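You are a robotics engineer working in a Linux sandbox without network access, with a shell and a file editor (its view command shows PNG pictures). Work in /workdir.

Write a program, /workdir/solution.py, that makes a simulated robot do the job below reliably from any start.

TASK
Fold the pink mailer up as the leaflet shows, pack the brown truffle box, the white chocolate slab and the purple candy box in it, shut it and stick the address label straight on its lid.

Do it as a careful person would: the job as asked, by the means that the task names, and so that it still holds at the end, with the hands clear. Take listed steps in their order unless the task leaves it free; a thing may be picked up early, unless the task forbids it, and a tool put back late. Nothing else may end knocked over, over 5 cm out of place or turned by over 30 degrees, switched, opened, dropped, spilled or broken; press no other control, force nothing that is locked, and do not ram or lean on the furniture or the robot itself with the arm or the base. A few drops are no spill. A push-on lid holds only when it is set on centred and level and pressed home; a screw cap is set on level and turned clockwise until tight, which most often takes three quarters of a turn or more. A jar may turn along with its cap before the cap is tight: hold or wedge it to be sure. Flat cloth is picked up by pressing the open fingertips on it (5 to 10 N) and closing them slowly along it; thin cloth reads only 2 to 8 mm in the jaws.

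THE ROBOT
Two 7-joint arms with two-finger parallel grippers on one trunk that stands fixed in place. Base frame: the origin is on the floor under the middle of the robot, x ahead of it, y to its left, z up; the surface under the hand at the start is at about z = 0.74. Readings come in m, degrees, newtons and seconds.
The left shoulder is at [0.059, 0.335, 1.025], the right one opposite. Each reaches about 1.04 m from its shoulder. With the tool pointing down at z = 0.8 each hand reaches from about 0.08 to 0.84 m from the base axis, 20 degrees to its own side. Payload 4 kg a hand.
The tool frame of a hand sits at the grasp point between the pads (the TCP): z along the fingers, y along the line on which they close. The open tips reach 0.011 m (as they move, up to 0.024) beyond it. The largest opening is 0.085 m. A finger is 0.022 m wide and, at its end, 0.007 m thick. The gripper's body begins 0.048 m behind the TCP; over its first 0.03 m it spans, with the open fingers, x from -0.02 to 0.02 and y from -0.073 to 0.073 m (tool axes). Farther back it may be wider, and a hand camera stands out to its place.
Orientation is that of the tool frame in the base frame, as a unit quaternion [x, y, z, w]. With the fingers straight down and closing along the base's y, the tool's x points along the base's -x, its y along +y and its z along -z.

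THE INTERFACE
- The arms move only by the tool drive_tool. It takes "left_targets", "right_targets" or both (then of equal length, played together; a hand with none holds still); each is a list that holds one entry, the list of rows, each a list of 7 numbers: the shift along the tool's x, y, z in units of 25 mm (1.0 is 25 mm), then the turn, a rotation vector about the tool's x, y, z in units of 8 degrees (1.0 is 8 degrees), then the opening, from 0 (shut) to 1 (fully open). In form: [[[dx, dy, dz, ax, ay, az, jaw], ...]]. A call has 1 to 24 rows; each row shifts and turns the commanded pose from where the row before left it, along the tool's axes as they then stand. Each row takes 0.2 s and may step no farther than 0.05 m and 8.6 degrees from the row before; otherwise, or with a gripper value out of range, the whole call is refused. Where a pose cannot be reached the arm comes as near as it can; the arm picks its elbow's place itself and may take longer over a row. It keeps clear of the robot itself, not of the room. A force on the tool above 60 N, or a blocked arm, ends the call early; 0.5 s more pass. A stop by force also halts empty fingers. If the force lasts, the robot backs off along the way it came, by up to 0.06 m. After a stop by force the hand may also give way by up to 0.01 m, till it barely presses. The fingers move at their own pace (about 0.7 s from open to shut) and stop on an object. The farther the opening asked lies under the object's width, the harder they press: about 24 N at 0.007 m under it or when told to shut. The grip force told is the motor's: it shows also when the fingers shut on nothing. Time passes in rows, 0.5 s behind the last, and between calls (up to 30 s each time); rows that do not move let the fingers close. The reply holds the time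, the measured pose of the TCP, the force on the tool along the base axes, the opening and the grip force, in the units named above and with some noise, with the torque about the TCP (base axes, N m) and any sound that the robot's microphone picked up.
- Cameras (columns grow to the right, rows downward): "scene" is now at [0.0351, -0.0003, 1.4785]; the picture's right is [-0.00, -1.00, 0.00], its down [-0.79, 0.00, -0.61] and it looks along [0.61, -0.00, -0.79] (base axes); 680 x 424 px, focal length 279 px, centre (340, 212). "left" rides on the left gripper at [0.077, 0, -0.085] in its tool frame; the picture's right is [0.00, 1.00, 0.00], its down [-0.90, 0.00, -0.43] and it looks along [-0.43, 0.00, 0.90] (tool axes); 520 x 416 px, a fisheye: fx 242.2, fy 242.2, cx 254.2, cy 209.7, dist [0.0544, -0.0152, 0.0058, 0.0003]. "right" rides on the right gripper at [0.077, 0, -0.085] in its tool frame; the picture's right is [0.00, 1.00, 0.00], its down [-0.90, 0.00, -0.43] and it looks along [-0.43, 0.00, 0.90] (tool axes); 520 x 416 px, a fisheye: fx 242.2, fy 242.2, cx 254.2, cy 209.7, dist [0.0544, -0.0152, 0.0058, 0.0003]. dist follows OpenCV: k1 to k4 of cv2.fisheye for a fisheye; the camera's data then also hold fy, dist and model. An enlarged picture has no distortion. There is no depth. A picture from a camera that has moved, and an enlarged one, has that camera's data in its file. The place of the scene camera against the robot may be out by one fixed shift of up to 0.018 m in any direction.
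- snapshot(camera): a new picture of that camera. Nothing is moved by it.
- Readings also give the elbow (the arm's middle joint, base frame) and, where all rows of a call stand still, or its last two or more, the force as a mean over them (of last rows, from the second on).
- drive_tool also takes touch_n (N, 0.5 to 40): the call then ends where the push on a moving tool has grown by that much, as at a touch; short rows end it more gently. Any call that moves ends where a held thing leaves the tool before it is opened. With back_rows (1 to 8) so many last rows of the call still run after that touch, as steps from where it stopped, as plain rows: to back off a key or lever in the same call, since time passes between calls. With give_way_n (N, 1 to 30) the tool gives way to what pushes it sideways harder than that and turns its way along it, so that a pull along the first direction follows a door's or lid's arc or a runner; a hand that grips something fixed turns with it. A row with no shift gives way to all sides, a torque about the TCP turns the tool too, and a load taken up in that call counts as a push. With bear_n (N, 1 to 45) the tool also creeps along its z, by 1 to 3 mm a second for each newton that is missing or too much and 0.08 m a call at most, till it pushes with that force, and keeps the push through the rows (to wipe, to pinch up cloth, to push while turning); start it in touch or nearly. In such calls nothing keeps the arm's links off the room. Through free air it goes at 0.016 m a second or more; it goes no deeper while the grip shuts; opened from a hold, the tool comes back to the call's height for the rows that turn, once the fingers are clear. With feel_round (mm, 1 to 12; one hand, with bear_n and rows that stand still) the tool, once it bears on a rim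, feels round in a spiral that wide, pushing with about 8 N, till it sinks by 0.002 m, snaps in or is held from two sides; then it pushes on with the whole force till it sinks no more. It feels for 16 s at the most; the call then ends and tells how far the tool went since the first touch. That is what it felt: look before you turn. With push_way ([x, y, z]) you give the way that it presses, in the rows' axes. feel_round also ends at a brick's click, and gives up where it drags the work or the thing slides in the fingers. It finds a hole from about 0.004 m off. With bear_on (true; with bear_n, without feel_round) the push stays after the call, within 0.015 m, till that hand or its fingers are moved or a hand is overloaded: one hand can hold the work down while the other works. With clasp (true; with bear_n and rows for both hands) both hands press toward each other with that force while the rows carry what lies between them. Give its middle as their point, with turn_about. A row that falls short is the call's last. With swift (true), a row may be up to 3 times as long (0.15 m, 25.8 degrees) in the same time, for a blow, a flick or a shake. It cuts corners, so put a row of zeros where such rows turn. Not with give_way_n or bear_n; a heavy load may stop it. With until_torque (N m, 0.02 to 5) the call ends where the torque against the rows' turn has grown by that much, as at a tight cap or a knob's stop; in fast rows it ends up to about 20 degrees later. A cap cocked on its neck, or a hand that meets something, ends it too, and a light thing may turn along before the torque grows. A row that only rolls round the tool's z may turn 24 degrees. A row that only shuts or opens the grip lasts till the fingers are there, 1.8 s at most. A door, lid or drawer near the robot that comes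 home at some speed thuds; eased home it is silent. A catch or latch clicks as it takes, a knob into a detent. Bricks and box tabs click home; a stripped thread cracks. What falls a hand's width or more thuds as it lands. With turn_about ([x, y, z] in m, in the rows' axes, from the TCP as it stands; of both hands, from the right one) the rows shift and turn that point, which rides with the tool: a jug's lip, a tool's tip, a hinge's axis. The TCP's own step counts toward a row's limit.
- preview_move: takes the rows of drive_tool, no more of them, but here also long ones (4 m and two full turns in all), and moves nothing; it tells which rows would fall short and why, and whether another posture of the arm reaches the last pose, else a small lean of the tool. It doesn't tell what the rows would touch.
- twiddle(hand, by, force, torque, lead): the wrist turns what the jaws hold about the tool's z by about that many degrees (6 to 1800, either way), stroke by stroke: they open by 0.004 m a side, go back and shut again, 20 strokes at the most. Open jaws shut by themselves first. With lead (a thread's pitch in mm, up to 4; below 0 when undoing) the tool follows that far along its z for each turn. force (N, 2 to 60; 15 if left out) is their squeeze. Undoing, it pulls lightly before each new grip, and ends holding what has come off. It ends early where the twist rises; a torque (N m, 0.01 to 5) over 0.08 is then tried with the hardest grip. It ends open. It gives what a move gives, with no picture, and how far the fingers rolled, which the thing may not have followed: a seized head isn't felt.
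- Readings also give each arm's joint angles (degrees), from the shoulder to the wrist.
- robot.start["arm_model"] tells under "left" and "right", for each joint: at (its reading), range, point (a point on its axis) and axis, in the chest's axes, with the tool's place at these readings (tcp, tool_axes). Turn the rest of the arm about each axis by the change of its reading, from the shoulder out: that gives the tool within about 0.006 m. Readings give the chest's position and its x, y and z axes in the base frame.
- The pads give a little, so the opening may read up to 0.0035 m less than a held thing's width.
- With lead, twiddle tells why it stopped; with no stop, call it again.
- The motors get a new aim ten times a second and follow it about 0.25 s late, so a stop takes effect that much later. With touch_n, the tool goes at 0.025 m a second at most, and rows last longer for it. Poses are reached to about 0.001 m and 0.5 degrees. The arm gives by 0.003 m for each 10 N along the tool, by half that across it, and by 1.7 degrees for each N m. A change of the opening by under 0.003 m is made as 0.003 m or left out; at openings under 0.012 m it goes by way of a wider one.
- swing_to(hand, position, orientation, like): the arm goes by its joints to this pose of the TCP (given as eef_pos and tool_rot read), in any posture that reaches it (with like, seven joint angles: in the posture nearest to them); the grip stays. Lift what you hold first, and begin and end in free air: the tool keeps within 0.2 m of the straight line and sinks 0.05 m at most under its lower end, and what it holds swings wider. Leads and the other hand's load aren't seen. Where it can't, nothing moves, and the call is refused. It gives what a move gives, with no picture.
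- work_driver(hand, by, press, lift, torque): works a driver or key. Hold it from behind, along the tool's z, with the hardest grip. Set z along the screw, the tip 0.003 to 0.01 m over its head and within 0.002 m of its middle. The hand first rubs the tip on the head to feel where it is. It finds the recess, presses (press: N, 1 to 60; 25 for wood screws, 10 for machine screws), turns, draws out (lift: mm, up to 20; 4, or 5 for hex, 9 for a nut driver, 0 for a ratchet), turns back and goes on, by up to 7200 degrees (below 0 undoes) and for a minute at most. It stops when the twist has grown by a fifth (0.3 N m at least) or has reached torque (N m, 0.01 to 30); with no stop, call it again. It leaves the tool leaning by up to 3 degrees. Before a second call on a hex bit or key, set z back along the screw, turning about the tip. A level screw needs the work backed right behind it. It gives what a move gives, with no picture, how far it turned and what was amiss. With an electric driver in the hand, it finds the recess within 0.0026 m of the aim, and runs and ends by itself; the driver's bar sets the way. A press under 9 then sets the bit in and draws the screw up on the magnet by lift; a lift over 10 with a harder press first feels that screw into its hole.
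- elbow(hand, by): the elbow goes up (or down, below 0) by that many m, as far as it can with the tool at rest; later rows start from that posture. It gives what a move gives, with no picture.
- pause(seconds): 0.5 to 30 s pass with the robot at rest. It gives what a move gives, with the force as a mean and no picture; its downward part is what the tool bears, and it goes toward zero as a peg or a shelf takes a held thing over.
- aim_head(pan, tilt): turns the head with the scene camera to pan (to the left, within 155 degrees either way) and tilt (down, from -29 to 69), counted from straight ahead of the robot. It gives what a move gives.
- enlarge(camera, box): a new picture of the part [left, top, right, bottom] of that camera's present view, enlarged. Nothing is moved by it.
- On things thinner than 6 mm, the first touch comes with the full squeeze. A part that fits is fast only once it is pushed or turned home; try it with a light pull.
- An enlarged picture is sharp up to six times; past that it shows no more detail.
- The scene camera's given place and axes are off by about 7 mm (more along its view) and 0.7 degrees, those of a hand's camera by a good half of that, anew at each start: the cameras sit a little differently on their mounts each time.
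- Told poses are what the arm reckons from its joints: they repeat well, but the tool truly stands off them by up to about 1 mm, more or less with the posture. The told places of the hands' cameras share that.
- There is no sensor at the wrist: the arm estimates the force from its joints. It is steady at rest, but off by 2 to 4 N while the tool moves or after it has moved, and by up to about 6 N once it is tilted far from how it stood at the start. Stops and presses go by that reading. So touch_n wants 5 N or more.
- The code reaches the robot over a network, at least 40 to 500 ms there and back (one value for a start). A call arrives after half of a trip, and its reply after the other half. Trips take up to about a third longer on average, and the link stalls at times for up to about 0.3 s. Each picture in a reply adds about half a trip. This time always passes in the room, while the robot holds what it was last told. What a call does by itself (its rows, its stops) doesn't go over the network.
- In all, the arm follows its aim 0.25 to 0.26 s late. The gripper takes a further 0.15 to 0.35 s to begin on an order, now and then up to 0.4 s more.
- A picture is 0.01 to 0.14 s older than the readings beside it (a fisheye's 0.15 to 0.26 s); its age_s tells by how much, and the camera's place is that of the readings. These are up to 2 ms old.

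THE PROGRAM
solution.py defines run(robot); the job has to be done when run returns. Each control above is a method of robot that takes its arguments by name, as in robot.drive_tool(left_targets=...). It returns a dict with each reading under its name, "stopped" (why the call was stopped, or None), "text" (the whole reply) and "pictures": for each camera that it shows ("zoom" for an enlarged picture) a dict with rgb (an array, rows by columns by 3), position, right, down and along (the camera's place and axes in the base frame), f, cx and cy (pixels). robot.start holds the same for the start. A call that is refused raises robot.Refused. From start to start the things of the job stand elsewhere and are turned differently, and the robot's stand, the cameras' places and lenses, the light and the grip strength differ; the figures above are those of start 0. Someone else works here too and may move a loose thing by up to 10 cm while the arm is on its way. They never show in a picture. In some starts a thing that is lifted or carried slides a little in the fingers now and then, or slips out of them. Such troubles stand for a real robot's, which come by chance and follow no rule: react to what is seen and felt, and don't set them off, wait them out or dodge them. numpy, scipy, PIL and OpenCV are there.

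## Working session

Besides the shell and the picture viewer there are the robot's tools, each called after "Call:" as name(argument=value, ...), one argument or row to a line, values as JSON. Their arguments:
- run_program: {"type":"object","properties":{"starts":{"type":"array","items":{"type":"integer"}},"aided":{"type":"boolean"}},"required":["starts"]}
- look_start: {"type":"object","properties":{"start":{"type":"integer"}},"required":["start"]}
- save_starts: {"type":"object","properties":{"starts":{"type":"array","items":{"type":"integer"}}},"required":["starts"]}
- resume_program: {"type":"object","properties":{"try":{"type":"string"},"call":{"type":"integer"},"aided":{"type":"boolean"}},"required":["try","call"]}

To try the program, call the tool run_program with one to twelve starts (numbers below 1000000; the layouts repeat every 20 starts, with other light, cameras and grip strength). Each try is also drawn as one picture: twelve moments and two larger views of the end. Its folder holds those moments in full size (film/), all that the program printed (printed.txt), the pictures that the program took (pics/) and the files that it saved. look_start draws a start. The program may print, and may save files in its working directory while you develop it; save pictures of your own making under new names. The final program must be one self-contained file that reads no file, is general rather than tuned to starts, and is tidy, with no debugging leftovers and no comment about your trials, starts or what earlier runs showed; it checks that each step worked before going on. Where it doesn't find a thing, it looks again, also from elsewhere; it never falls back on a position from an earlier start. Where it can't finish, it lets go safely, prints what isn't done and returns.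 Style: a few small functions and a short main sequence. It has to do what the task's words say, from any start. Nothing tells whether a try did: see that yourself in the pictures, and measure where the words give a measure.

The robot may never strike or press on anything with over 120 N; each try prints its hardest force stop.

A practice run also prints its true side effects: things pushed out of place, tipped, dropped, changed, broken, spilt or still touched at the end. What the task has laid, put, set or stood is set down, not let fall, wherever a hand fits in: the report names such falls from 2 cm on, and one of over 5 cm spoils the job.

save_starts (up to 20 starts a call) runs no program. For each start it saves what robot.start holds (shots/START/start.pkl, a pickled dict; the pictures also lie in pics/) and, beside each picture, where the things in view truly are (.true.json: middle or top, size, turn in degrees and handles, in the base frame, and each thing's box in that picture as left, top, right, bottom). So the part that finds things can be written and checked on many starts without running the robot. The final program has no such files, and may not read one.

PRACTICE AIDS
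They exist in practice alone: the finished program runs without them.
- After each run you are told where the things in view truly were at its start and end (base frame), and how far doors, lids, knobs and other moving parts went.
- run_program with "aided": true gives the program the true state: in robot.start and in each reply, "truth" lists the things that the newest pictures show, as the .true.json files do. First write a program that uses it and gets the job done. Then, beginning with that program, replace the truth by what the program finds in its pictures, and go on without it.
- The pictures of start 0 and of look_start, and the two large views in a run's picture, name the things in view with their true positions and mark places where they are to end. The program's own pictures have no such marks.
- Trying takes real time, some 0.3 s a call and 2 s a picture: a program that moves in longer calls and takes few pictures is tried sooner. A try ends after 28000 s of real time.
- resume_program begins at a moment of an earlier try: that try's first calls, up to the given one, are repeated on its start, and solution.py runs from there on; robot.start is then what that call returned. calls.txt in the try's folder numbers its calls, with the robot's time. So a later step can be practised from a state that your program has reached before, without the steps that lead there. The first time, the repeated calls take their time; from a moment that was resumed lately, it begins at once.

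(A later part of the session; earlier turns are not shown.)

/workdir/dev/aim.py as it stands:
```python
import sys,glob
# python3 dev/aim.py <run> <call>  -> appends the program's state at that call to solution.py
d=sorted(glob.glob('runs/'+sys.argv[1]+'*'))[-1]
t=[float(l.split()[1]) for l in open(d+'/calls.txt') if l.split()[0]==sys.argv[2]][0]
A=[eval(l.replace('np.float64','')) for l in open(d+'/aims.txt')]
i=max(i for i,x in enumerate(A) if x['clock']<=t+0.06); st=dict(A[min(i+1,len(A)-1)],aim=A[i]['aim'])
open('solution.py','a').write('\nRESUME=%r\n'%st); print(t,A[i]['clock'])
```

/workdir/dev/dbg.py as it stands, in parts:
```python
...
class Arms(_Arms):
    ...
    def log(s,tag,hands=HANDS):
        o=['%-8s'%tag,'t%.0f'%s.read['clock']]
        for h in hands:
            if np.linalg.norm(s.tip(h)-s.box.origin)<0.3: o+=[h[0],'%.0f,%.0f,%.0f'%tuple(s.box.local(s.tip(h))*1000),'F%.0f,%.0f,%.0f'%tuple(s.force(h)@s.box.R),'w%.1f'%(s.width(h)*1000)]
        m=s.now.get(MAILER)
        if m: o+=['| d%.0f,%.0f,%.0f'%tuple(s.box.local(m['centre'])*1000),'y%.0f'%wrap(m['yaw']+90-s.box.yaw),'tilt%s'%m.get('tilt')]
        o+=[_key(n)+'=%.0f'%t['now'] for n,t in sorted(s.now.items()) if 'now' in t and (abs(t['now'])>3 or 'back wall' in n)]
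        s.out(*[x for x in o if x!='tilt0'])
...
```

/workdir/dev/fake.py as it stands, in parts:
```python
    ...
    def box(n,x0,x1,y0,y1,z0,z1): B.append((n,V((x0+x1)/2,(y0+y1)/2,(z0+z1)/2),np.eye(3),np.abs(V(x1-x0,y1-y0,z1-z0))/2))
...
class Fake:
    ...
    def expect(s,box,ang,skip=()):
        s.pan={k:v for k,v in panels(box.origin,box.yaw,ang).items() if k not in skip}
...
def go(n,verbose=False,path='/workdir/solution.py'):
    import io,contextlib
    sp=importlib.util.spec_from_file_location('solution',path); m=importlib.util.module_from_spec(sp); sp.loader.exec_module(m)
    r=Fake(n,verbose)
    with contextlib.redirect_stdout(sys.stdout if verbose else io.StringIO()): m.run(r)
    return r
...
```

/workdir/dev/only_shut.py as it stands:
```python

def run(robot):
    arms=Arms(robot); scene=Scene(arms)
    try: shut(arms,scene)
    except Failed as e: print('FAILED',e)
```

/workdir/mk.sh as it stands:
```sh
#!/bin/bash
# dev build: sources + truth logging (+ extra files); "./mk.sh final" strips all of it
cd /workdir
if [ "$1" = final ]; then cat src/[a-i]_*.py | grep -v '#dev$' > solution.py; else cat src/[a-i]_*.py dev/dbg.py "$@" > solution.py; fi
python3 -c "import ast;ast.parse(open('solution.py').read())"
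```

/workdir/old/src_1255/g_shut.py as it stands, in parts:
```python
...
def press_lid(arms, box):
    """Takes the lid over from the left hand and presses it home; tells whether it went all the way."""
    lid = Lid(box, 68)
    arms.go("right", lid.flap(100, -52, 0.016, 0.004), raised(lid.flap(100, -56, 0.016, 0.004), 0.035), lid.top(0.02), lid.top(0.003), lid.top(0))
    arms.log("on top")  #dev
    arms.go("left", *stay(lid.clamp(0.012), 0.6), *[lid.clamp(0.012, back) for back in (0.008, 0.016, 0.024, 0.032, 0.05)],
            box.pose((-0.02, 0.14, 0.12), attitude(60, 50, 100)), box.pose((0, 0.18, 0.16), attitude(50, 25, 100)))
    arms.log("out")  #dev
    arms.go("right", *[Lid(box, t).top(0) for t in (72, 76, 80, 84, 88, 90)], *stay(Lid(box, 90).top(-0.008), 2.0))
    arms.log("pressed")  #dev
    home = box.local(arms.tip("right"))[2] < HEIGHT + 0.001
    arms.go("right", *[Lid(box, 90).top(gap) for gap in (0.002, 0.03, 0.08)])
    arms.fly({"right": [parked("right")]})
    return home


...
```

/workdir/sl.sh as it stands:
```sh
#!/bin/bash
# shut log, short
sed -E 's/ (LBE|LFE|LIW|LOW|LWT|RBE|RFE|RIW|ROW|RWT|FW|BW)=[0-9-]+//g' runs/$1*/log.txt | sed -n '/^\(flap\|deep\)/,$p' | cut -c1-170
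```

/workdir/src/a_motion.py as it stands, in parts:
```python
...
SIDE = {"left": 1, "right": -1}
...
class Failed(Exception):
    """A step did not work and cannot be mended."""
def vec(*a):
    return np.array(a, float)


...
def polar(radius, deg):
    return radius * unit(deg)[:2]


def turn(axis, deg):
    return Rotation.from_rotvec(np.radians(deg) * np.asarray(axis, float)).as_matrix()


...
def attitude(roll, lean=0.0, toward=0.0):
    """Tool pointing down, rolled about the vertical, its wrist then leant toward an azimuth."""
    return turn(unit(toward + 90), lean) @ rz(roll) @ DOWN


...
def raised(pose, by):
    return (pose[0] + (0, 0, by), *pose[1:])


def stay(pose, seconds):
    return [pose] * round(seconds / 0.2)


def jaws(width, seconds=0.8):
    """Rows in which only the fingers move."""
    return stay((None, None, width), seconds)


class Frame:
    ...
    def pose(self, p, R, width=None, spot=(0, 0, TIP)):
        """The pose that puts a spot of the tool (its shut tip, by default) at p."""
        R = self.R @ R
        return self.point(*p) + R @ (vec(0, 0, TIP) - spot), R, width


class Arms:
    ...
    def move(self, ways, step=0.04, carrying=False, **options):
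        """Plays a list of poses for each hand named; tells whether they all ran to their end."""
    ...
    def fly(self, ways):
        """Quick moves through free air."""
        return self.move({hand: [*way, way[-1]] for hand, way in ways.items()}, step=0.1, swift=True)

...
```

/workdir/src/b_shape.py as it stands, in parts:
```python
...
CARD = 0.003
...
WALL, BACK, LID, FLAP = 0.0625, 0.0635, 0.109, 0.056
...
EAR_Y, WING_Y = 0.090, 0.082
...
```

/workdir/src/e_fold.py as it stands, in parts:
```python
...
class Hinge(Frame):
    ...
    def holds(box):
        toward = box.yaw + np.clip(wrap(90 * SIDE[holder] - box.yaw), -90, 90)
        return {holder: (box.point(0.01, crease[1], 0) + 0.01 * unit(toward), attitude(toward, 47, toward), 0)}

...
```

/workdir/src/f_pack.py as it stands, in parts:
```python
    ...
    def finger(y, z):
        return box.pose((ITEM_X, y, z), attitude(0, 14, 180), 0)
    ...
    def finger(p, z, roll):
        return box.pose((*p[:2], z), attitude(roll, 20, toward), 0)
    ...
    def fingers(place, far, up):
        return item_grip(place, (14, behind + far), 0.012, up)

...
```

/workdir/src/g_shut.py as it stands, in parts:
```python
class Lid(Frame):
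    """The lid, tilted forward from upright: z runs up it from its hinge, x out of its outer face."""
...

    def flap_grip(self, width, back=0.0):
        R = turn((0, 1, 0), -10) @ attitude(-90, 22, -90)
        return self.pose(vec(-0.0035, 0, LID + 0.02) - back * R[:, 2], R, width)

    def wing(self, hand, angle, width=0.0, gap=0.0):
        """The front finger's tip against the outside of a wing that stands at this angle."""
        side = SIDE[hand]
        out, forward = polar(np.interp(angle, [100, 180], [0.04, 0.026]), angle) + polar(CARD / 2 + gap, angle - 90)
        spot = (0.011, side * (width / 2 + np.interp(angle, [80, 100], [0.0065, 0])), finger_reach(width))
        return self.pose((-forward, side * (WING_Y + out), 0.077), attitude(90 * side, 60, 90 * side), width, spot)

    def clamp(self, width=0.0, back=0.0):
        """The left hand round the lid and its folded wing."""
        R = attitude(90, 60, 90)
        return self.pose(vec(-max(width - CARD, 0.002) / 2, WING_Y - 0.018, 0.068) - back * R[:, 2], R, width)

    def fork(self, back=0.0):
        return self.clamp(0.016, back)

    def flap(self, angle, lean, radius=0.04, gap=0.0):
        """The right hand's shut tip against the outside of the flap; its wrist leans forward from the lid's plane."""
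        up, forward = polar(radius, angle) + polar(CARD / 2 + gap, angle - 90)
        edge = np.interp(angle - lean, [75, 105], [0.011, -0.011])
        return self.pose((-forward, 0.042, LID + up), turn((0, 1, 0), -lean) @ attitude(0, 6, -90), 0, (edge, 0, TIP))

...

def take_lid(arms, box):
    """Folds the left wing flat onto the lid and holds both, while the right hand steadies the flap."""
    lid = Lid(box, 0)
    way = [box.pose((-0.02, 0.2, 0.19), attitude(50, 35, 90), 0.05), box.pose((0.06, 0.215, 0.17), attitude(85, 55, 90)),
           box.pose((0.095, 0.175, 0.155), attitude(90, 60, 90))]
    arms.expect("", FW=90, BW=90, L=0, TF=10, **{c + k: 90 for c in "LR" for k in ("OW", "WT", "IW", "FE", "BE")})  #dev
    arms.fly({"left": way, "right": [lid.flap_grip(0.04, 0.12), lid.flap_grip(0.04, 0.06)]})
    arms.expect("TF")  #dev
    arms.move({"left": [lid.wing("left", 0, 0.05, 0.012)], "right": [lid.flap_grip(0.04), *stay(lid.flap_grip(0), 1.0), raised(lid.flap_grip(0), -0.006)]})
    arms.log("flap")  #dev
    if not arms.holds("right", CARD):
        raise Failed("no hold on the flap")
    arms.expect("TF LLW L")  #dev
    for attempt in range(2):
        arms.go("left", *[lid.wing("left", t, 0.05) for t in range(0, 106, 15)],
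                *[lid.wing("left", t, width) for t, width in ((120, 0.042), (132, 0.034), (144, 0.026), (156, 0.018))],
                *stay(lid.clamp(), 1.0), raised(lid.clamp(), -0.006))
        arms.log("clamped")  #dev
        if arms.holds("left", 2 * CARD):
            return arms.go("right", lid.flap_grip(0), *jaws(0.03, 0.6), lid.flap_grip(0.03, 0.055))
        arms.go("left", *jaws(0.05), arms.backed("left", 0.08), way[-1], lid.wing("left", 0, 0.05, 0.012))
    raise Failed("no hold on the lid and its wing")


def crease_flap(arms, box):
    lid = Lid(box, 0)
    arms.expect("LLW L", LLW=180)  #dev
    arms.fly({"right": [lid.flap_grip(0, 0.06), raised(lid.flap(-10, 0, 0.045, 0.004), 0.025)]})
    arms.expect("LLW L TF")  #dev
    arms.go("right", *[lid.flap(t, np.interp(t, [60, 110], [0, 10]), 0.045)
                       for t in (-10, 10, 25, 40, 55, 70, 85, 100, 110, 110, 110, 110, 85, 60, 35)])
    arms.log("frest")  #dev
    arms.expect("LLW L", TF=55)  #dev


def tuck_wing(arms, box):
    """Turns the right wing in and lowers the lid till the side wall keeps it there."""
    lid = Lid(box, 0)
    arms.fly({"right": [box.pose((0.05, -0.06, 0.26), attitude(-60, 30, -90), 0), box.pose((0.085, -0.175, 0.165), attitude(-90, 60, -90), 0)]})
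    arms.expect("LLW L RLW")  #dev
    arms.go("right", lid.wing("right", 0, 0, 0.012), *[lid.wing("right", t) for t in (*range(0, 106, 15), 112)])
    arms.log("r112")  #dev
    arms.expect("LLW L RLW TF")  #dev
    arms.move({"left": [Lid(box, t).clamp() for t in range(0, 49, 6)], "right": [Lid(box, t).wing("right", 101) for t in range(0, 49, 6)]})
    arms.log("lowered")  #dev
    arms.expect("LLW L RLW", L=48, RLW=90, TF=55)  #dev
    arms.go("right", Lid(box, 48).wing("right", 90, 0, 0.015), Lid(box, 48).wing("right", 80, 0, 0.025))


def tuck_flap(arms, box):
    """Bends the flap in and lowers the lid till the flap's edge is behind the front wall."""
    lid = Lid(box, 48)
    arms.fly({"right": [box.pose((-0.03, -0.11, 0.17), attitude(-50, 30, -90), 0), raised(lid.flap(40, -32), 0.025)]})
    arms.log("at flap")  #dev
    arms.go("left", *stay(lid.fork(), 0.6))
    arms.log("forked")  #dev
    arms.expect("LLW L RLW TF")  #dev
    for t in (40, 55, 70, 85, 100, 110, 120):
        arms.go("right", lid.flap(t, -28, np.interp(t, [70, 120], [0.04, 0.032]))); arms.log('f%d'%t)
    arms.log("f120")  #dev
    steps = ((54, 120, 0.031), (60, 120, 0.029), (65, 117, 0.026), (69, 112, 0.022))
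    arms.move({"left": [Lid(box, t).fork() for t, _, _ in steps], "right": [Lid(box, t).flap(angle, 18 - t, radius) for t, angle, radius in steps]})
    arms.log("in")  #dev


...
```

Call:
resume_program(
  try="052_start72",
  call=236,
  aided=true,
)

```text
start 72: the program ran to its end; ended at 555 s after 29 calls; force stops 0; side effects: none; picture: runs/056_start72/film.png
truly, at the start (base frame, m): pink mailer middle [0.415, 0.03, 0.749], turned -90.0 degrees; brown truffle box middle [0.351, 0.334, 0.757], turned -172.0 degrees; pink mailer inside top [0.419, 0.03, 0.751], turned -90.0 degrees; white chocolate slab middle [0.53, 0.333, 0.756], turned 127.0 degrees; purple candy box middle [0.631, 0.392, 0.757], turned -67.0 degrees; address label middle [0.463, -0.29, 0.824], turned -90.0 degrees; pink mailer front wall middle [0.327, 0.03, 0.749], turned to 0.0 degrees (shut 90.0, open 0.0); pink mailer right front ear middle [0.328, -0.085, 0.749], turned to -0.0 degrees (shut 90.0, open 0.0); pink mailer left inner wall middle [0.415, 0.224, 0.749], turned to -0.0 degrees (shut 90.0, open 0.0); pink mailer right outer wall middle [0.415, -0.095, 0.749], turned to 0.0 degrees (shut 90.0, open 0.0); pink mailer right wall top middle [0.415, -0.13, 0.749], turned to -0.0 degrees (shut 90.0, open 0.0); pink mailer left wall top middle [0.415, 0.19, 0.749], turned to -0.0 degrees (shut 90.0, open 0.0); pink mailer back wall middle [0.503, 0.03, 0.749], turned to -0.0 degrees (shut 90.0, open 0.0); pink mailer right back ear middle [0.502, -0.085, 0.749], turned to 0.0 degrees (shut 90.0, open 0.0); pink mailer right inner wall middle [0.415, -0.164, 0.749], turned to -0.0 degrees (shut 90.0, open 0.0); parcel board middle [0.51, 0.03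, 0.744], turned -90.0 degrees
truly, at the end (base frame, m): pink mailer inside top [0.476, 0.034, 0.751], turned -88.0 degrees; address label middle [0.464, -0.29, 0.823], turned -90.0 degrees; pink mailer lid middle [0.472, 0.033, 0.81], turned to 91.3 degrees (shut 90.0, open 0.0); pink mailer right wall top middle [0.475, -0.057, 0.813], turned to 90.2 degrees (shut 90.0, open 0.0); pink mailer left wall top middle [0.469, 0.124, 0.813], turned to 87.2 degrees (shut 90.0, open 0.0); pink mailer back wall middle [0.528, 0.035, 0.781], turned to 91.1 degrees (shut 90.0, open 0.0); pink mailer right lid wing middle [0.476, -0.049, 0.787], turned to 89.0 degrees (shut 90.0, open 0.0); pink mailer tuck flap middle [0.418, 0.031, 0.78], turned to 88.3 degrees (shut 90.0, open 0.0); pink mailer front wall middle [0.415, 0.031, 0.781], turned to 89.2 degrees (shut 90.0, open 0.0); pink mailer right inner wall middle [0.475, -0.053, 0.781], turned to 89.1 degrees (shut 90.0, open 0.0); pink mailer left inner wall middle [0.469, 0.12, 0.782], turned to 92.2 degrees (shut 90.0, open 0.0); pink mailer right outer wall middle [0.475, -0.06, 0.781], turned to 89.6 degrees (shut 90.0, open 0.0); pink mailer left outer wall middle [0.469, 0.127, 0.781], turned to 89.6 degrees (shut 90.0, open 0.0); parcel board middle [0.511, 0.03, 0.744], turned -90.0 degrees; label feeder middle [0.522, -0.29, 0.785], turned -90.0 degrees; pink t-shirt middle [0.666, -0.529, 0.772], its own corners (two of the hem, then the upper outer ends) [[0.67, -0.608, 0.741], [0.662, -0.536, 0.741], [0.764, -0.48, 0.741], [0.589, -0.584, 0.741]], the middle of its top edge [0.688, -0.445, 0.745], 20% lying open
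truly, parts that move: pink mailer front wall turns from 90 (shut) to 0 (open) degrees: 0 at the start, 0 to 89.8 on the way, 89.2 at the end; pink mailer right front ear turns from 90 (shut) to 0 (open) degrees: -0 at the start, -0 to -0 on the way, -0 at the end; pink mailer left inner wall turns from 90 (shut) to 0 (open) degrees: -0 at the start, -0 to 92.2 on the way, 92.2 at the end; pink mailer right outer wall turns from 90 (shut) to 0 (open) degrees: 0 at the start, 0 to 89.6 on the way, 89.6 at the end; pink mailer right wall top turns from 90 (shut) to 0 (open) degrees: -0 at the start, -0 to 90.3 on the way, 90.2 at the end; pink mailer left wall top turns from 90 (shut) to 0 (open) degrees: -0 at the start, -0 to 87.4 on the way, 87.2 at the end; pink mailer back wall turns from 90 (shut) to 0 (open) degrees: -0 at the start, -0 to 91.2 on the way, 91.1 at the end; pink mailer right back ear turns from 90 (shut) to 0 (open) degrees: 0 at the start, 0 to 0 on the way, 0 at the end
```

```bash
cd /workdir; ./sl.sh 056
```

```text
flap     t506 l 103,125,130 F-3,4,-1 w50.0 r 54,-0,193 F-1,-0,8 w2.9 | d2,1,1 y-0 TF=11
clamped  t510 l 58,62,132 F-4,2,8 w6.5 r 54,0,193 F-1,0,7 w3.2 | d2,2,1 y-0 LLW=172 TF=11
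frest    t518 l 58,62,132 F-3,2,9 w6.5 r 43,42,212 F-1,2,-1 w0.0 | d2,2,1 y-0 LLW=172 TF=54
r112     t523 l 58,62,132 F-3,1,9 w6.5 r 22,-75,132 F-4,1,-2 w0.0 | d2,2,2 y-0 LLW=172 RLW=110 TF=54
lowered  t526 l 7,64,110 F1,2,2 w6.5 r -18,-82,81 F0,0,-1 w0.0 | d2,3,1 y2 LLW=172 L=45 RLW=96 TF=54
at flap  t530 l 7,64,109 F1,1,2 w6.5 r -53,42,169 F-2,-0,-0 w0.0 | d2,3,1 y2 LLW=172 L=46 RLW=88 TF=54
forked   t532 l 3,64,105 F-0,2,1 w17.3 r -53,42,169 F-1,0,-0 w0.0 | d2,3,1 y2 LLW=151 L=45 RLW=88 TF=54
f40      t532 l 3,64,105 F-0,2,1 w17.3 r -53,43,144 F-1,0,0 w0.0 | d1,3,1 y2 LLW=151 L=46 RLW=88 TF=54
f55      t533 l 3,64,105 F-1,3,0 w17.3 r -57,43,132 F-1,1,1 w0.0 | d1,3,1 y2 LLW=151 L=46 RLW=88 TF=59
f70      t534 l 3,64,104 F-2,3,-1 w16.4 r -65,43,119 F-1,1,3 w0.0 | d1,3,1 y2 LLW=152 L=47 RLW=88 TF=74
f85      t535 l 3,64,104 F-3,3,-2 w16.4 r -63,43,111 F-2,0,3 w0.0 | d1,3,1 y2 LLW=153 L=47 RLW=88 TF=86
f100     t536 l 3,64,105 F-2,3,-1 w16.7 r -55,43,105 F-3,2,2 w0.0 | d3,3,1 y1 LLW=152 L=46 RLW=88 TF=99
f110     t536 l 4,64,105 F-0,3,0 w17.3 r -50,43,103 F-4,1,0 w0.0 | d3,3,1 y1 LLW=151 L=46 RLW=88 TF=108
f120     t538 l 3,64,105 F-2,2,-2 w20.0 r -43,42,103 F-3,-0,1 w0.0 | d4,3,1 y1 LLW=146 L=46 RLW=88 TF=118
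f120     t538 l 3,64,105 F-2,2,-2 w20.0 r -43,42,103 F-3,-0,1 w0.0 | d4,3,1 y1 LLW=146 L=46 RLW=88 TF=118
in       t540 l -8,64,84 F-1,2,4 w16.0 r -57,42,77 F-3,-1,0 w0.0 | d4,3,1 y2 LLW=152 L=66 RLW=88 TF=109
on top   t542 l -8,64,83 F-3,2,3 w15.7 r -25,-4,102 F-0,-0,1 w0.0 | d4,3,1 y2 LLW=154 L=68 RLW=88 TF=104
NOTE t543 stopped in row 4 (left hand): the held thing left the tool
out      t546 l -0,180,160 F-1,0,-0 w14.4 r -24,-5,103 F-0,0,1 w0.0 | d3,4,1 y2 LLW=103 L=67 RLW=88 TF=104
pressed  t550 l -0,180,160 F-1,0,-0 w14.4 r -32,-5,62 F-2,0,5 w0.0 | d3,4,1 y2 LLW=103 L=91 RLW=89 TF=88
  see 01l mailer 0.92 0.2s err 4.6,-0.8,0.2 was -3.0,-3.6,-1.9 lid=92
shut     t555 l 17,1,182 F-1,1,-1 w14.4 | d-5,1,1 y-0 LLW=103 L=91 RLW=89 TF=88
```

```bash
cd /workdir; cp old/src_1255/g_shut.py src/g_shut.py; python3 - <<'E'
p='src/g_shut.py'; s=open(p).read()
a=s.index('    def flap_grip('); b=s.index('    def wing(')
s=s[:a]+'''    def edge_grip(self, width, back=0.0):
        """The left hand round the lid's edge, from beyond its flat wing."""
        R = attitude(90, 60, 90)
        return self.pose(vec(0, WING_Y - 0.018, 0.076) - back * R[:, 2], R, width)

    def flap_grip(self, angle, width, back=0.0):
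        R = turn((0, 1, 0), -angle) @ attitude(-90, 15, -90)
        up, forward = polar(0.022, angle)
        return self.pose(vec(-forward, 0, LID + up) - back * R[:, 2], R, width)

'''+s[b:]
a=s.index('    def clamp('); b=s.index('    def flap(')
s=s[:a]+'''    def fork(self, hand="left", width=0.018, back=0.0):
        """A hand round the lid and its bent wing, whose spring holds the lid against the outer finger."""
        R = attitude(90 * SIDE[hand], 60, 90 * SIDE[hand])
        return self.pose(vec(-max(width - CARD, 0.002) / 2, SIDE[hand] * (WING_Y - 0.018), 0.068) - back * R[:, 2], R, width)

    def bending(self, hand):
        """The way on which a hand takes the wing on its side round, till it has it and the lid between its fingers."""
        return [self.wing(hand, 0, 0.05, 0.012), *[self.wing(hand, t, np.interp(t, [105, 144], [0.05, 0.026])) for t in (*range(0, 121, 15), 132, 144)]]

'''+s[b:]
a=s.index('def take_lid('); b=s.index('def tuck_flap(')
s=s[:a]+'''def take_lid(arms, box):
    """Pinches the lid by its left edge and presses the mailer down by it."""
    lid = Lid(box, 0)
    arms.expect("", FW=90, BW=90, L=0, TF=10, **{c + k: 90 for c in "LR" for k in ("OW", "WT", "IW", "FE", "BE")})  #dev
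    arms.fly({"left": [box.pose((-0.02, 0.2, 0.19), attitude(50, 35, 90), 0.04), lid.edge_grip(0.04, 0.1)]})
    arms.expect("L LLW")  #dev
    arms.go("left", lid.edge_grip(0.04, 0.04), lid.edge_grip(0.03), *stay(lid.edge_grip(0), 1.0), raised(lid.edge_grip(0), -0.006))
    arms.log("deep")  #dev
    if not arms.holds("left", CARD):
        raise Failed("no hold on the lid")


def crease_flap(arms, box):
    lid = Lid(box, 0)
    arms.fly({"right": [lid.flap_grip(10, 0, 0.12), raised(lid.flap(-10, 0, 0.045, 0.004), 0.025)]})
    arms.expect("LLW L TF")  #dev
    arms.go("right", *[lid.flap(t, np.interp(t, [60, 110], [0, 10]), 0.045)
                       for t in (-10, 10, 25, 40, 55, 70, 85, 100, 110, 110, 110, 110, 85, 60, 35)])
    arms.log("frest")  #dev
    arms.expect("LLW L", TF=55)  #dev


def crease_wing(arms, box):
    """Squeezes the right wing onto the lid for a moment, from where it springs back to a right angle."""
    lid = Lid(box, 0)
    way = [box.pose((0.05, -0.06, 0.26), attitude(-60, 30, -90), 0.05), box.pose((0.095, -0.175, 0.165), attitude(-90, 60, -90))]
    arms.fly({"right": way})
    arms.expect("LLW L RLW")  #dev
    arms.go("right", *lid.bending("right"), lid.fork("right"), *stay(lid.fork("right", 0), 0.6))
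    arms.log("squeezed")  #dev
    squeezed = arms.holds("right", 2 * CARD)
    arms.go("right", lid.fork("right"), *lid.bending("right")[:5:-1], lid.wing("right", 75, 0.05, 0.02))
    arms.log("rrest")  #dev
    arms.expect("LLW L", RLW=92)  #dev
    if not squeezed:
        raise Failed("the right wing does not fold in")


def fork_lid(arms, box):
    """Steadies the lid by its flap, while the left hand lets go of it and takes it again with its wing bent in."""
    lid = Lid(box, 0)
    arms.fly({"right": [box.pose((-0.01, -0.12, 0.22), attitude(-90, 35, -110), 0.05), lid.flap_grip(38, 0.05, 0.06)]})
    arms.expect("LLW L TF")  #dev
    arms.go("right", lid.flap_grip(38, 0.05), *stay(lid.flap_grip(38, 0), 1.0))
    arms.log("flap")  #dev
    if not arms.holds("right", CARD):
        raise Failed("no hold on the flap")
    arms.move({"left": [*stay(lid.edge_grip(0.02), 0.8), lid.edge_grip(0.02, 0.1), box.pose((0.095, 0.175, 0.165), attitude(90, 60, 90), 0.05)],
               "right": [raised(lid.flap_grip(38, 0), -0.005)]})
    arms.log("off")  #dev
    arms.go("left", *lid.bending("left"), *stay(lid.fork(), 0.4))
    arms.log("forked")  #dev
    arms.go("right", lid.flap_grip(38, 0), *jaws(0.04, 0.6), lid.flap_grip(38, 0.04, 0.06))
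    arms.log("free")  #dev


def lower_lid(arms, box):
    """Lowers the lid, with a finger against the right wing, till both wings are between the side walls."""
    arms.expect("LLW L", LLW=148)  #dev
    arms.fly({"right": [box.pose((-0.01, -0.12, 0.22), attitude(-90, 35, -110), 0), Lid(box, 0).wing("right", 80, 0, 0.02)]})
    arms.expect("LLW L RLW TF")  #dev
    arms.move({"left": [Lid(box, t).fork() for t in range(0, 49, 6)], "right": [Lid(box, t).wing("right", 99) for t in range(0, 49, 6)]})
    arms.log("lowered")  #dev
    arms.expect("LLW L RLW", L=48, RLW=90, TF=55)  #dev
    arms.go("right", Lid(box, 48).wing("right", 90, 0, 0.015), Lid(box, 48).wing("right", 80, 0, 0.025))


'''+s[b:]
s=s.replace('Lid(box, t).clamp()','Lid(box, t).fork()')
s=s.replace('''*stay(lid.clamp(0.012), 0.6), *[lid.clamp(0.012, back) for back in (0.008, 0.016, 0.024, 0.032, 0.05)],''','''*[lid.fork(back=back) for back in (0, 0.008, 0.016, 0.024, 0.032, 0.05)],''')
s=s.replace('''    tuck_wing(arms, box)
''','''    crease_wing(arms, box)
    fork_lid(arms, box)
    lower_lid(arms, box)
''')
open(p,'w').write(s)
E
./mk.sh; python3 dev/fake.py 0,3,8,11,13,16 2>&1 | grep "^shut\|^time\|Error\|File"; ./mk.sh dev/only_shut.py; python3 dev/aim.py 052_start72 236
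```

```text
time [426, 424, 431, 428, 431, 426]
shut:1409/fork_lid:1345 | right j2 3 [11, 3, 0]
shut:1411/tuck_flap:1380 | left knuckle-LOW -2 ALL
shut:1411/tuck_flap:1380 | left knuckle-LWT 0 ALL
shut:1411/tuck_flap:1380 | left knuckle-LFE 0 ALL
shut:1411/tuck_flap:1380 | left tip-LWT -2 ALL
shut:1411/tuck_flap:1380 | left tip-LIW -1 ALL
shut:1412/press_lid:1389 | left knuckle-LFE 1 ALL
shut:1412/press_lid:1389 | left knuckle-LOW -2 ALL
shut:1412/press_lid:1389 | left knuckle-LWT -1 ALL
shut:1412/press_lid:1389 | left tip-LIW 0 ALL
shut:1412/press_lid:1389 | left tip-LOW 1 ALL
shut:1412/press_lid:1389 | left tip-LWT -1 ALL
shut:1412/press_lid:1389 | left j4 margin 3 [0]
498.4 498.3
```

```bash
cd /workdir; ls; ls src old; wc -l src/*; cat src/g_shut.py
```

```text
dev
lg.sh
mk.sh
old
pics
runs
shots
sl.sh
solution.py
src
start0
old:
src_0835
src_0900
src_1030
src_1105
src_1200
src_1215
src_1255

src:
a_motion.py
b_shape.py
c_see.py
d_scene.py
e_fold.py
f_pack.py
g_shut.py
h_label.py
i_main.py
  221 src/a_motion.py
   56 src/b_shape.py
  170 src/c_see.py
  177 src/d_scene.py
  394 src/e_fold.py
  239 src/f_pack.py
  160 src/g_shut.py
   78 src/h_label.py
   24 src/i_main.py
 1519 total


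class Lid(Frame):
    """The lid, tilted forward from upright: z runs up it from its hinge, x out of its outer face."""

    def __init__(self, box, tilt):
        super().__init__(box.point(HALF_X + 0.001, 0, BACK + CARD / 2), box.yaw)
        self.R = self.R @ turn((0, 1, 0), -tilt)

    def edge_grip(self, width, back=0.0):
        """The left hand round the lid's edge, from beyond its flat wing."""
        R = attitude(90, 60, 90)
        return self.pose(vec(0, WING_Y - 0.018, 0.076) - back * R[:, 2], R, width)

    def flap_grip(self, angle, width, back=0.0):
        R = turn((0, 1, 0), -angle) @ attitude(-90, 15, -90)
        up, forward = polar(0.022, angle)
        return self.pose(vec(-forward, 0, LID + up) - back * R[:, 2], R, width)

    def wing(self, hand, angle, width=0.0, gap=0.0):
        """The front finger's tip against the outside of a wing that stands at this angle."""
        side = SIDE[hand]
        out, forward = polar(np.interp(angle, [100, 180], [0.04, 0.026]), angle) + polar(CARD / 2 + gap, angle - 90)
        spot = (0.011, side * (width / 2 + np.interp(angle, [80, 100], [0.0065, 0])), finger_reach(width))
        return self.pose((-forward, side * (WING_Y + out), 0.077), attitude(90 * side, 60, 90 * side), width, spot)

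    def fork(self, hand="left", width=0.018, back=0.0):
        """A hand round the lid and its bent wing, whose spring holds the lid against the outer finger."""
        R = attitude(90 * SIDE[hand], 60, 90 * SIDE[hand])
        return self.pose(vec(-max(width - CARD, 0.002) / 2, SIDE[hand] * (WING_Y - 0.018), 0.068) - back * R[:, 2], R, width)

    def bending(self, hand):
        """The way on which a hand takes the wing on its side round, till it has it and the lid between its fingers."""
        return [self.wing(hand, 0, 0.05, 0.012), *[self.wing(hand, t, np.interp(t, [105, 144], [0.05, 0.026])) for t in (*range(0, 121, 15), 132, 144)]]

    def flap(self, angle, lean, radius=0.04, gap=0.0):
        """The right hand's shut tip against the outside of the flap; its wrist leans forward from the lid's plane."""
        up, forward = polar(radius, angle) + polar(CARD / 2 + gap, angle - 90)
        edge = np.interp(angle - lean, [75, 105], [0.011, -0.011])
        return self.pose((-forward, 0.042, LID + up), turn((0, 1, 0), -lean) @ attitude(0, 6, -90), 0, (edge, 0, TIP))

    def top(self, gap):
        """The right hand's shut tip on the lid, near its free edge."""
        return self.point(CARD / 2, -0.005, 0.09) + (0, 0, gap + 0.002), attitude(self.yaw, 8, self.yaw - 90), 0


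def take_lid(arms, box):
    """Pinches the lid by its left edge and presses the mailer down by it."""
    lid = Lid(box, 0)
    arms.expect("", FW=90, BW=90, L=0, TF=10, **{c + k: 90 for c in "LR" for k in ("OW", "WT", "IW", "FE", "BE")})  #dev
    arms.fly({"left": [box.pose((-0.02, 0.2, 0.19), attitude(50, 35, 90), 0.04), lid.edge_grip(0.04, 0.1)]})
    arms.expect("L LLW")  #dev
    arms.go("left", lid.edge_grip(0.04, 0.04), lid.edge_grip(0.03), *stay(lid.edge_grip(0), 1.0), raised(lid.edge_grip(0), -0.006))
    arms.log("deep")  #dev
    if not arms.holds("left", CARD):
        raise Failed("no hold on the lid")


def crease_flap(arms, box):
    lid = Lid(box, 0)
    arms.fly({"right": [lid.flap_grip(10, 0, 0.12), raised(lid.flap(-10, 0, 0.045, 0.004), 0.025)]})
    arms.expect("LLW L TF")  #dev
    arms.go("right", *[lid.flap(t, np.interp(t, [60, 110], [0, 10]), 0.045)
                       for t in (-10, 10, 25, 40, 55, 70, 85, 100, 110, 110, 110, 110, 85, 60, 35)])
    arms.log("frest")  #dev
    arms.expect("LLW L", TF=55)  #dev


def crease_wing(arms, box):
    """Squeezes the right wing onto the lid for a moment, from where it springs back to a right angle."""
    lid = Lid(box, 0)
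    way = [box.pose((0.05, -0.06, 0.26), attitude(-60, 30, -90), 0.05), box.pose((0.095, -0.175, 0.165), attitude(-90, 60, -90))]
    arms.fly({"right": way})
    arms.expect("LLW L RLW")  #dev
    arms.go("right", *lid.bending("right"), lid.fork("right"), *stay(lid.fork("right", 0), 0.6))
    arms.log("squeezed")  #dev
    squeezed = arms.holds("right", 2 * CARD)
    arms.go("right", lid.fork("right"), *lid.bending("right")[:5:-1], lid.wing("right", 75, 0.05, 0.02))
    arms.log("rrest")  #dev
    arms.expect("LLW L", RLW=92)  #dev
    if not squeezed:
        raise Failed("the right wing does not fold in")


def fork_lid(arms, box):
    """Steadies the lid by its flap, while the left hand lets go of it and takes it again with its wing bent in."""
    lid = Lid(box, 0)
    arms.fly({"right": [box.pose((-0.01, -0.12, 0.22), attitude(-90, 35, -110), 0.05), lid.flap_grip(38, 0.05, 0.06)]})
    arms.expect("LLW L TF")  #dev
    arms.go("right", lid.flap_grip(38, 0.05), *stay(lid.flap_grip(38, 0), 1.0))
    arms.log("flap")  #dev
    if not arms.holds("right", CARD):
        raise Failed("no hold on the flap")
    arms.move({"left": [*stay(lid.edge_grip(0.02), 0.8), lid.edge_grip(0.02, 0.1), box.pose((0.095, 0.175, 0.165), attitude(90, 60, 90), 0.05)],
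               "right": [raised(lid.flap_grip(38, 0), -0.005)]})
    arms.log("off")  #dev
    arms.go("left", *lid.bending("left"), *stay(lid.fork(), 0.4))
    arms.log("forked")  #dev
    arms.go("right", lid.flap_grip(38, 0), *jaws(0.04, 0.6), lid.flap_grip(38, 0.04, 0.06))
    arms.log("free")  #dev


def lower_lid(arms, box):
    """Lowers the lid, with a finger against the right wing, till both wings are between the side walls."""
    arms.expect("LLW L", LLW=148)  #dev
    arms.fly({"right": [box.pose((-0.01, -0.12, 0.22), attitude(-90, 35, -110), 0), Lid(box, 0).wing("right", 80, 0, 0.02)]})
    arms.expect("LLW L RLW TF")  #dev
    arms.move({"left": [Lid(box, t).fork() for t in range(0, 49, 6)], "right": [Lid(box, t).wing("right", 99) for t in range(0, 49, 6)]})
    arms.log("lowered")  #dev
    arms.expect("LLW L RLW", L=48, RLW=90, TF=55)  #dev
    arms.go("right", Lid(box, 48).wing("right", 90, 0, 0.015), Lid(box, 48).wing("right", 80, 0, 0.025))


def tuck_flap(arms, box):
    """Bends the flap in and lowers the lid till the flap's edge is behind the front wall."""
    lid = Lid(box, 48)
    arms.fly({"right": [box.pose((-0.03, -0.11, 0.17), attitude(-50, 30, -90), 0), raised(lid.flap(40, -32), 0.025)]})
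    arms.log("at flap")  #dev
    arms.expect("LLW L RLW TF")  #dev
    arms.go("right", *[lid.flap(t, -28, np.interp(t, [70, 120], [0.04, 0.032])) for t in (40, 55, 70, 85, 100, 110, 120)])
    arms.log("f120")  #dev
    steps = ((54, 120, 0.031), (60, 120, 0.029), (65, 117, 0.026), (69, 112, 0.022))
    arms.move({"left": [Lid(box, t).fork() for t, _, _ in steps], "right": [Lid(box, t).flap(angle, 18 - t, radius) for t, angle, radius in steps]})
    arms.log("in")  #dev


def press_lid(arms, box):
    """Takes the lid over from the left hand and presses it home; tells whether it went all the way."""
    lid = Lid(box, 68)
    arms.go("right", lid.flap(100, -52, 0.016, 0.004), raised(lid.flap(100, -56, 0.016, 0.004), 0.035), lid.top(0.02), lid.top(0.003), lid.top(0))
    arms.log("on top")  #dev
    arms.go("left", *[lid.fork(back=back) for back in (0, 0.008, 0.016, 0.024, 0.032, 0.05)],
            box.pose((-0.02, 0.14, 0.12), attitude(60, 50, 100)), box.pose((0, 0.18, 0.16), attitude(50, 25, 100)))
    arms.log("out")  #dev
    arms.go("right", *[Lid(box, t).top(0) for t in (72, 76, 80, 84, 88, 90)], *stay(Lid(box, 90).top(-0.008), 2.0))
    arms.log("pressed")  #dev
    home = box.local(arms.tip("right"))[2] < HEIGHT + 0.001
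    arms.go("right", *[Lid(box, 90).top(gap) for gap in (0.002, 0.03, 0.08)])
    arms.fly({"right": [parked("right")]})
    return home


def look_at_lid(scene):
    return scene.approach("left", MAILER, lambda box: {"left": viewing("left", box.point(0, 0, HEIGHT), box.yaw + 10, 0.23)})


def shut(arms, scene):
    box = scene.box
    take_lid(arms, box)
    crease_flap(arms, box)
    crease_wing(arms, box)
    fork_lid(arms, box)
    lower_lid(arms, box)
    tuck_flap(arms, box)
    if not press_lid(arms, box):
        raise Failed("the lid does not go home")
    scene.folds.update({"lid": (91, 2), "flap": (90, 0), "left wing": (92, 0), "right wing": (92, 0)})
    arms.expect("", L=90, TF=90, LLW=90, RLW=90)  #dev
    look_at_lid(scene)
    arms.log("shut")  #dev
```

```bash
cd /workdir; cat old/src_1255/g_shut.py; cat sl.sh; cat mk.sh; cat dev/only_shut.py; cat dev/aim.py
```

```text
class Lid(Frame):
    """The lid, tilted forward from upright: z runs up it from its hinge, x out of its outer face."""

    def __init__(self, box, tilt):
        super().__init__(box.point(HALF_X + 0.001, 0, BACK + CARD / 2), box.yaw)
        self.R = self.R @ turn((0, 1, 0), -tilt)

    def flap_grip(self, width, back=0.0):
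        R = turn((0, 1, 0), -10) @ attitude(-90, 22, -90)
        return self.pose(vec(-0.0035, 0, LID + 0.02) - back * R[:, 2], R, width)

    def wing(self, hand, angle, width=0.0, gap=0.0):
        """The front finger's tip against the outside of a wing that stands at this angle."""
        side = SIDE[hand]
        out, forward = polar(np.interp(angle, [100, 180], [0.04, 0.026]), angle) + polar(CARD / 2 + gap, angle - 90)
        spot = (0.011, side * (width / 2 + np.interp(angle, [80, 100], [0.0065, 0])), finger_reach(width))
        return self.pose((-forward, side * (WING_Y + out), 0.077), attitude(90 * side, 60, 90 * side), width, spot)

    def clamp(self, width=0.0, back=0.0):
        """The left hand round the lid and its folded wing."""
        R = attitude(90, 60, 90)
        return self.pose(vec(-max(width - CARD, 0.002) / 2, WING_Y - 0.018, 0.068) - back * R[:, 2], R, width)

    def flap(self, angle, lean, radius=0.04, gap=0.0):
        """The right hand's shut tip against the outside of the flap; its wrist leans forward from the lid's plane."""
        up, forward = polar(radius, angle) + polar(CARD / 2 + gap, angle - 90)
        edge = np.interp(angle - lean, [75, 105], [0.011, -0.011])
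        return self.pose((-forward, 0.042, LID + up), turn((0, 1, 0), -lean) @ attitude(0, 6, -90), 0, (edge, 0, TIP))

    def top(self, gap):
        """The right hand's shut tip on the lid, near its free edge."""
        return self.point(CARD / 2, -0.005, 0.09) + (0, 0, gap + 0.002), attitude(self.yaw, 8, self.yaw - 90), 0


def take_lid(arms, box):
    """Folds the left wing flat onto the lid and holds both, while the right hand steadies the flap."""
    lid = Lid(box, 0)
    way = [box.pose((-0.02, 0.2, 0.19), attitude(50, 35, 90), 0.05), box.pose((0.06, 0.215, 0.17), attitude(85, 55, 90)),
           box.pose((0.095, 0.175, 0.155), attitude(90, 60, 90))]
    arms.expect("", FW=90, BW=90, L=0, TF=10, **{c + k: 90 for c in "LR" for k in ("OW", "WT", "IW", "FE", "BE")})  #dev
    arms.fly({"left": way, "right": [lid.flap_grip(0.04, 0.12), lid.flap_grip(0.04, 0.06)]})
    arms.expect("TF")  #dev
    arms.move({"left": [lid.wing("left", 0, 0.05, 0.012)], "right": [lid.flap_grip(0.04), *stay(lid.flap_grip(0), 1.0), raised(lid.flap_grip(0), -0.006)]})
    arms.log("flap")  #dev
    if not arms.holds("right", CARD):
        raise Failed("no hold on the flap")
    arms.expect("TF LLW L")  #dev
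    for attempt in range(2):
        arms.go("left", *[lid.wing("left", t, 0.05) for t in range(0, 106, 15)],
                *[lid.wing("left", t, width) for t, width in ((120, 0.042), (132, 0.034), (144, 0.026), (156, 0.018))],
                *stay(lid.clamp(), 1.0), raised(lid.clamp(), -0.006))
        arms.log("clamped")  #dev
        if arms.holds("left", 2 * CARD):
            return arms.go("right", lid.flap_grip(0), *jaws(0.03, 0.6), lid.flap_grip(0.03, 0.055))
        arms.go("left", *jaws(0.05), arms.backed("left", 0.08), way[-1], lid.wing("left", 0, 0.05, 0.012))
    raise Failed("no hold on the lid and its wing")


def crease_flap(arms, box):
    lid = Lid(box, 0)
    arms.expect("LLW L", LLW=180)  #dev
    arms.fly({"right": [lid.flap_grip(0, 0.06), raised(lid.flap(-10, 0, 0.045, 0.004), 0.025)]})
    arms.expect("LLW L TF")  #dev
    arms.go("right", *[lid.flap(t, np.interp(t, [60, 110], [0, 10]), 0.045)
                       for t in (-10, 10, 25, 40, 55, 70, 85, 100, 110, 110, 110, 110, 85, 60, 35)])
    arms.log("frest")  #dev
    arms.expect("LLW L", TF=55)  #dev


def tuck_wing(arms, box):
    """Turns the right wing in and lowers the lid till the side wall keeps it there."""
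    lid = Lid(box, 0)
    arms.fly({"right": [box.pose((0.05, -0.06, 0.26), attitude(-60, 30, -90), 0), box.pose((0.085, -0.175, 0.165), attitude(-90, 60, -90), 0)]})
    arms.expect("LLW L RLW")  #dev
    arms.go("right", lid.wing("right", 0, 0, 0.012), *[lid.wing("right", t) for t in (*range(0, 106, 15), 112)])
    arms.log("r112")  #dev
    arms.expect("LLW L RLW TF")  #dev
    arms.move({"left": [Lid(box, t).clamp() for t in range(0, 49, 6)], "right": [Lid(box, t).wing("right", 101) for t in range(0, 49, 6)]})
    arms.log("lowered")  #dev
    arms.expect("LLW L RLW", L=48, RLW=90, TF=55)  #dev
    arms.go("right", Lid(box, 48).wing("right", 90, 0, 0.015), Lid(box, 48).wing("right", 80, 0, 0.025))


def tuck_flap(arms, box):
    """Bends the flap in and lowers the lid till the flap's edge is behind the front wall."""
    lid = Lid(box, 48)
    arms.fly({"right": [box.pose((-0.03, -0.11, 0.17), attitude(-50, 30, -90), 0), raised(lid.flap(40, -32), 0.025)]})
    arms.log("at flap")  #dev
    arms.expect("LLW L RLW TF")  #dev
    arms.go("right", *[lid.flap(t, -28, np.interp(t, [70, 120], [0.04, 0.032])) for t in (40, 55, 70, 85, 100, 110, 120)])
    arms.log("f120")  #dev
    steps = ((54, 120, 0.031), (60, 120, 0.029), (65, 117, 0.026), (69, 112, 0.022))
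    arms.move({"left": [Lid(box, t).clamp() for t, _, _ in steps], "right": [Lid(box, t).flap(angle, 18 - t, radius) for t, angle, radius in steps]})
    arms.log("in")  #dev


def press_lid(arms, box):
    """Takes the lid over from the left hand and presses it home; tells whether it went all the way."""
    lid = Lid(box, 68)
    arms.go("right", lid.flap(100, -52, 0.016, 0.004), raised(lid.flap(100, -56, 0.016, 0.004), 0.035), lid.top(0.02), lid.top(0.003), lid.top(0))
    arms.log("on top")  #dev
    arms.go("left", *stay(lid.clamp(0.012), 0.6), *[lid.clamp(0.012, back) for back in (0.008, 0.016, 0.024, 0.032, 0.05)],
            box.pose((-0.02, 0.14, 0.12), attitude(60, 50, 100)), box.pose((0, 0.18, 0.16), attitude(50, 25, 100)))
    arms.log("out")  #dev
    arms.go("right", *[Lid(box, t).top(0) for t in (72, 76, 80, 84, 88, 90)], *stay(Lid(box, 90).top(-0.008), 2.0))
    arms.log("pressed")  #dev
    home = box.local(arms.tip("right"))[2] < HEIGHT + 0.001
    arms.go("right", *[Lid(box, 90).top(gap) for gap in (0.002, 0.03, 0.08)])
    arms.fly({"right": [parked("right")]})
    return home


def look_at_lid(scene):
    return scene.approach("left", MAILER, lambda box: {"left": viewing("left", box.point(0, 0, HEIGHT), box.yaw + 10, 0.23)})


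def shut(arms, scene):
    box = scene.box
    take_lid(arms, box)
    crease_flap(arms, box)
    tuck_wing(arms, box)
    tuck_flap(arms, box)
    if not press_lid(arms, box):
        raise Failed("the lid does not go home")
    scene.folds.update({"lid": (91, 2), "flap": (90, 0), "left wing": (92, 0), "right wing": (92, 0)})
    arms.expect("", L=90, TF=90, LLW=90, RLW=90)  #dev
    look_at_lid(scene)
    arms.log("shut")  #dev
#!/bin/bash
# shut log, short
sed -E 's/ (LBE|LFE|LIW|LOW|LWT|RBE|RFE|RIW|ROW|RWT|FW|BW)=[0-9-]+//g' runs/$1*/log.txt | sed -n '/^\(flap\|deep\)/,$p' | cut -c1-170
#!/bin/bash
# dev build: sources + truth logging (+ extra files); "./mk.sh final" strips all of it
cd /workdir
if [ "$1" = final ]; then cat src/[a-i]_*.py | grep -v '#dev$' > solution.py; else cat src/[a-i]_*.py dev/dbg.py "$@" > solution.py; fi
python3 -c "import ast;ast.parse(open('solution.py').read())"

def run(robot):
    arms=Arms(robot); scene=Scene(arms)
    try: shut(arms,scene)
    except Failed as e: print('FAILED',e)
import sys,glob
# python3 dev/aim.py <run> <call>  -> appends the program's state at that call to solution.py
d=sorted(glob.glob('runs/'+sys.argv[1]+'*'))[-1]
t=[float(l.split()[1]) for l in open(d+'/calls.txt') if l.split()[0]==sys.argv[2]][0]
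A=[eval(l.replace('np.float64','')) for l in open(d+'/aims.txt')]
i=max(i for i,x in enumerate(A) if x['clock']<=t+0.06); st=dict(A[min(i+1,len(A)-1)],aim=A[i]['aim'])
open('solution.py','a').write('\nRESUME=%r\n'%st); print(t,A[i]['clock'])
```

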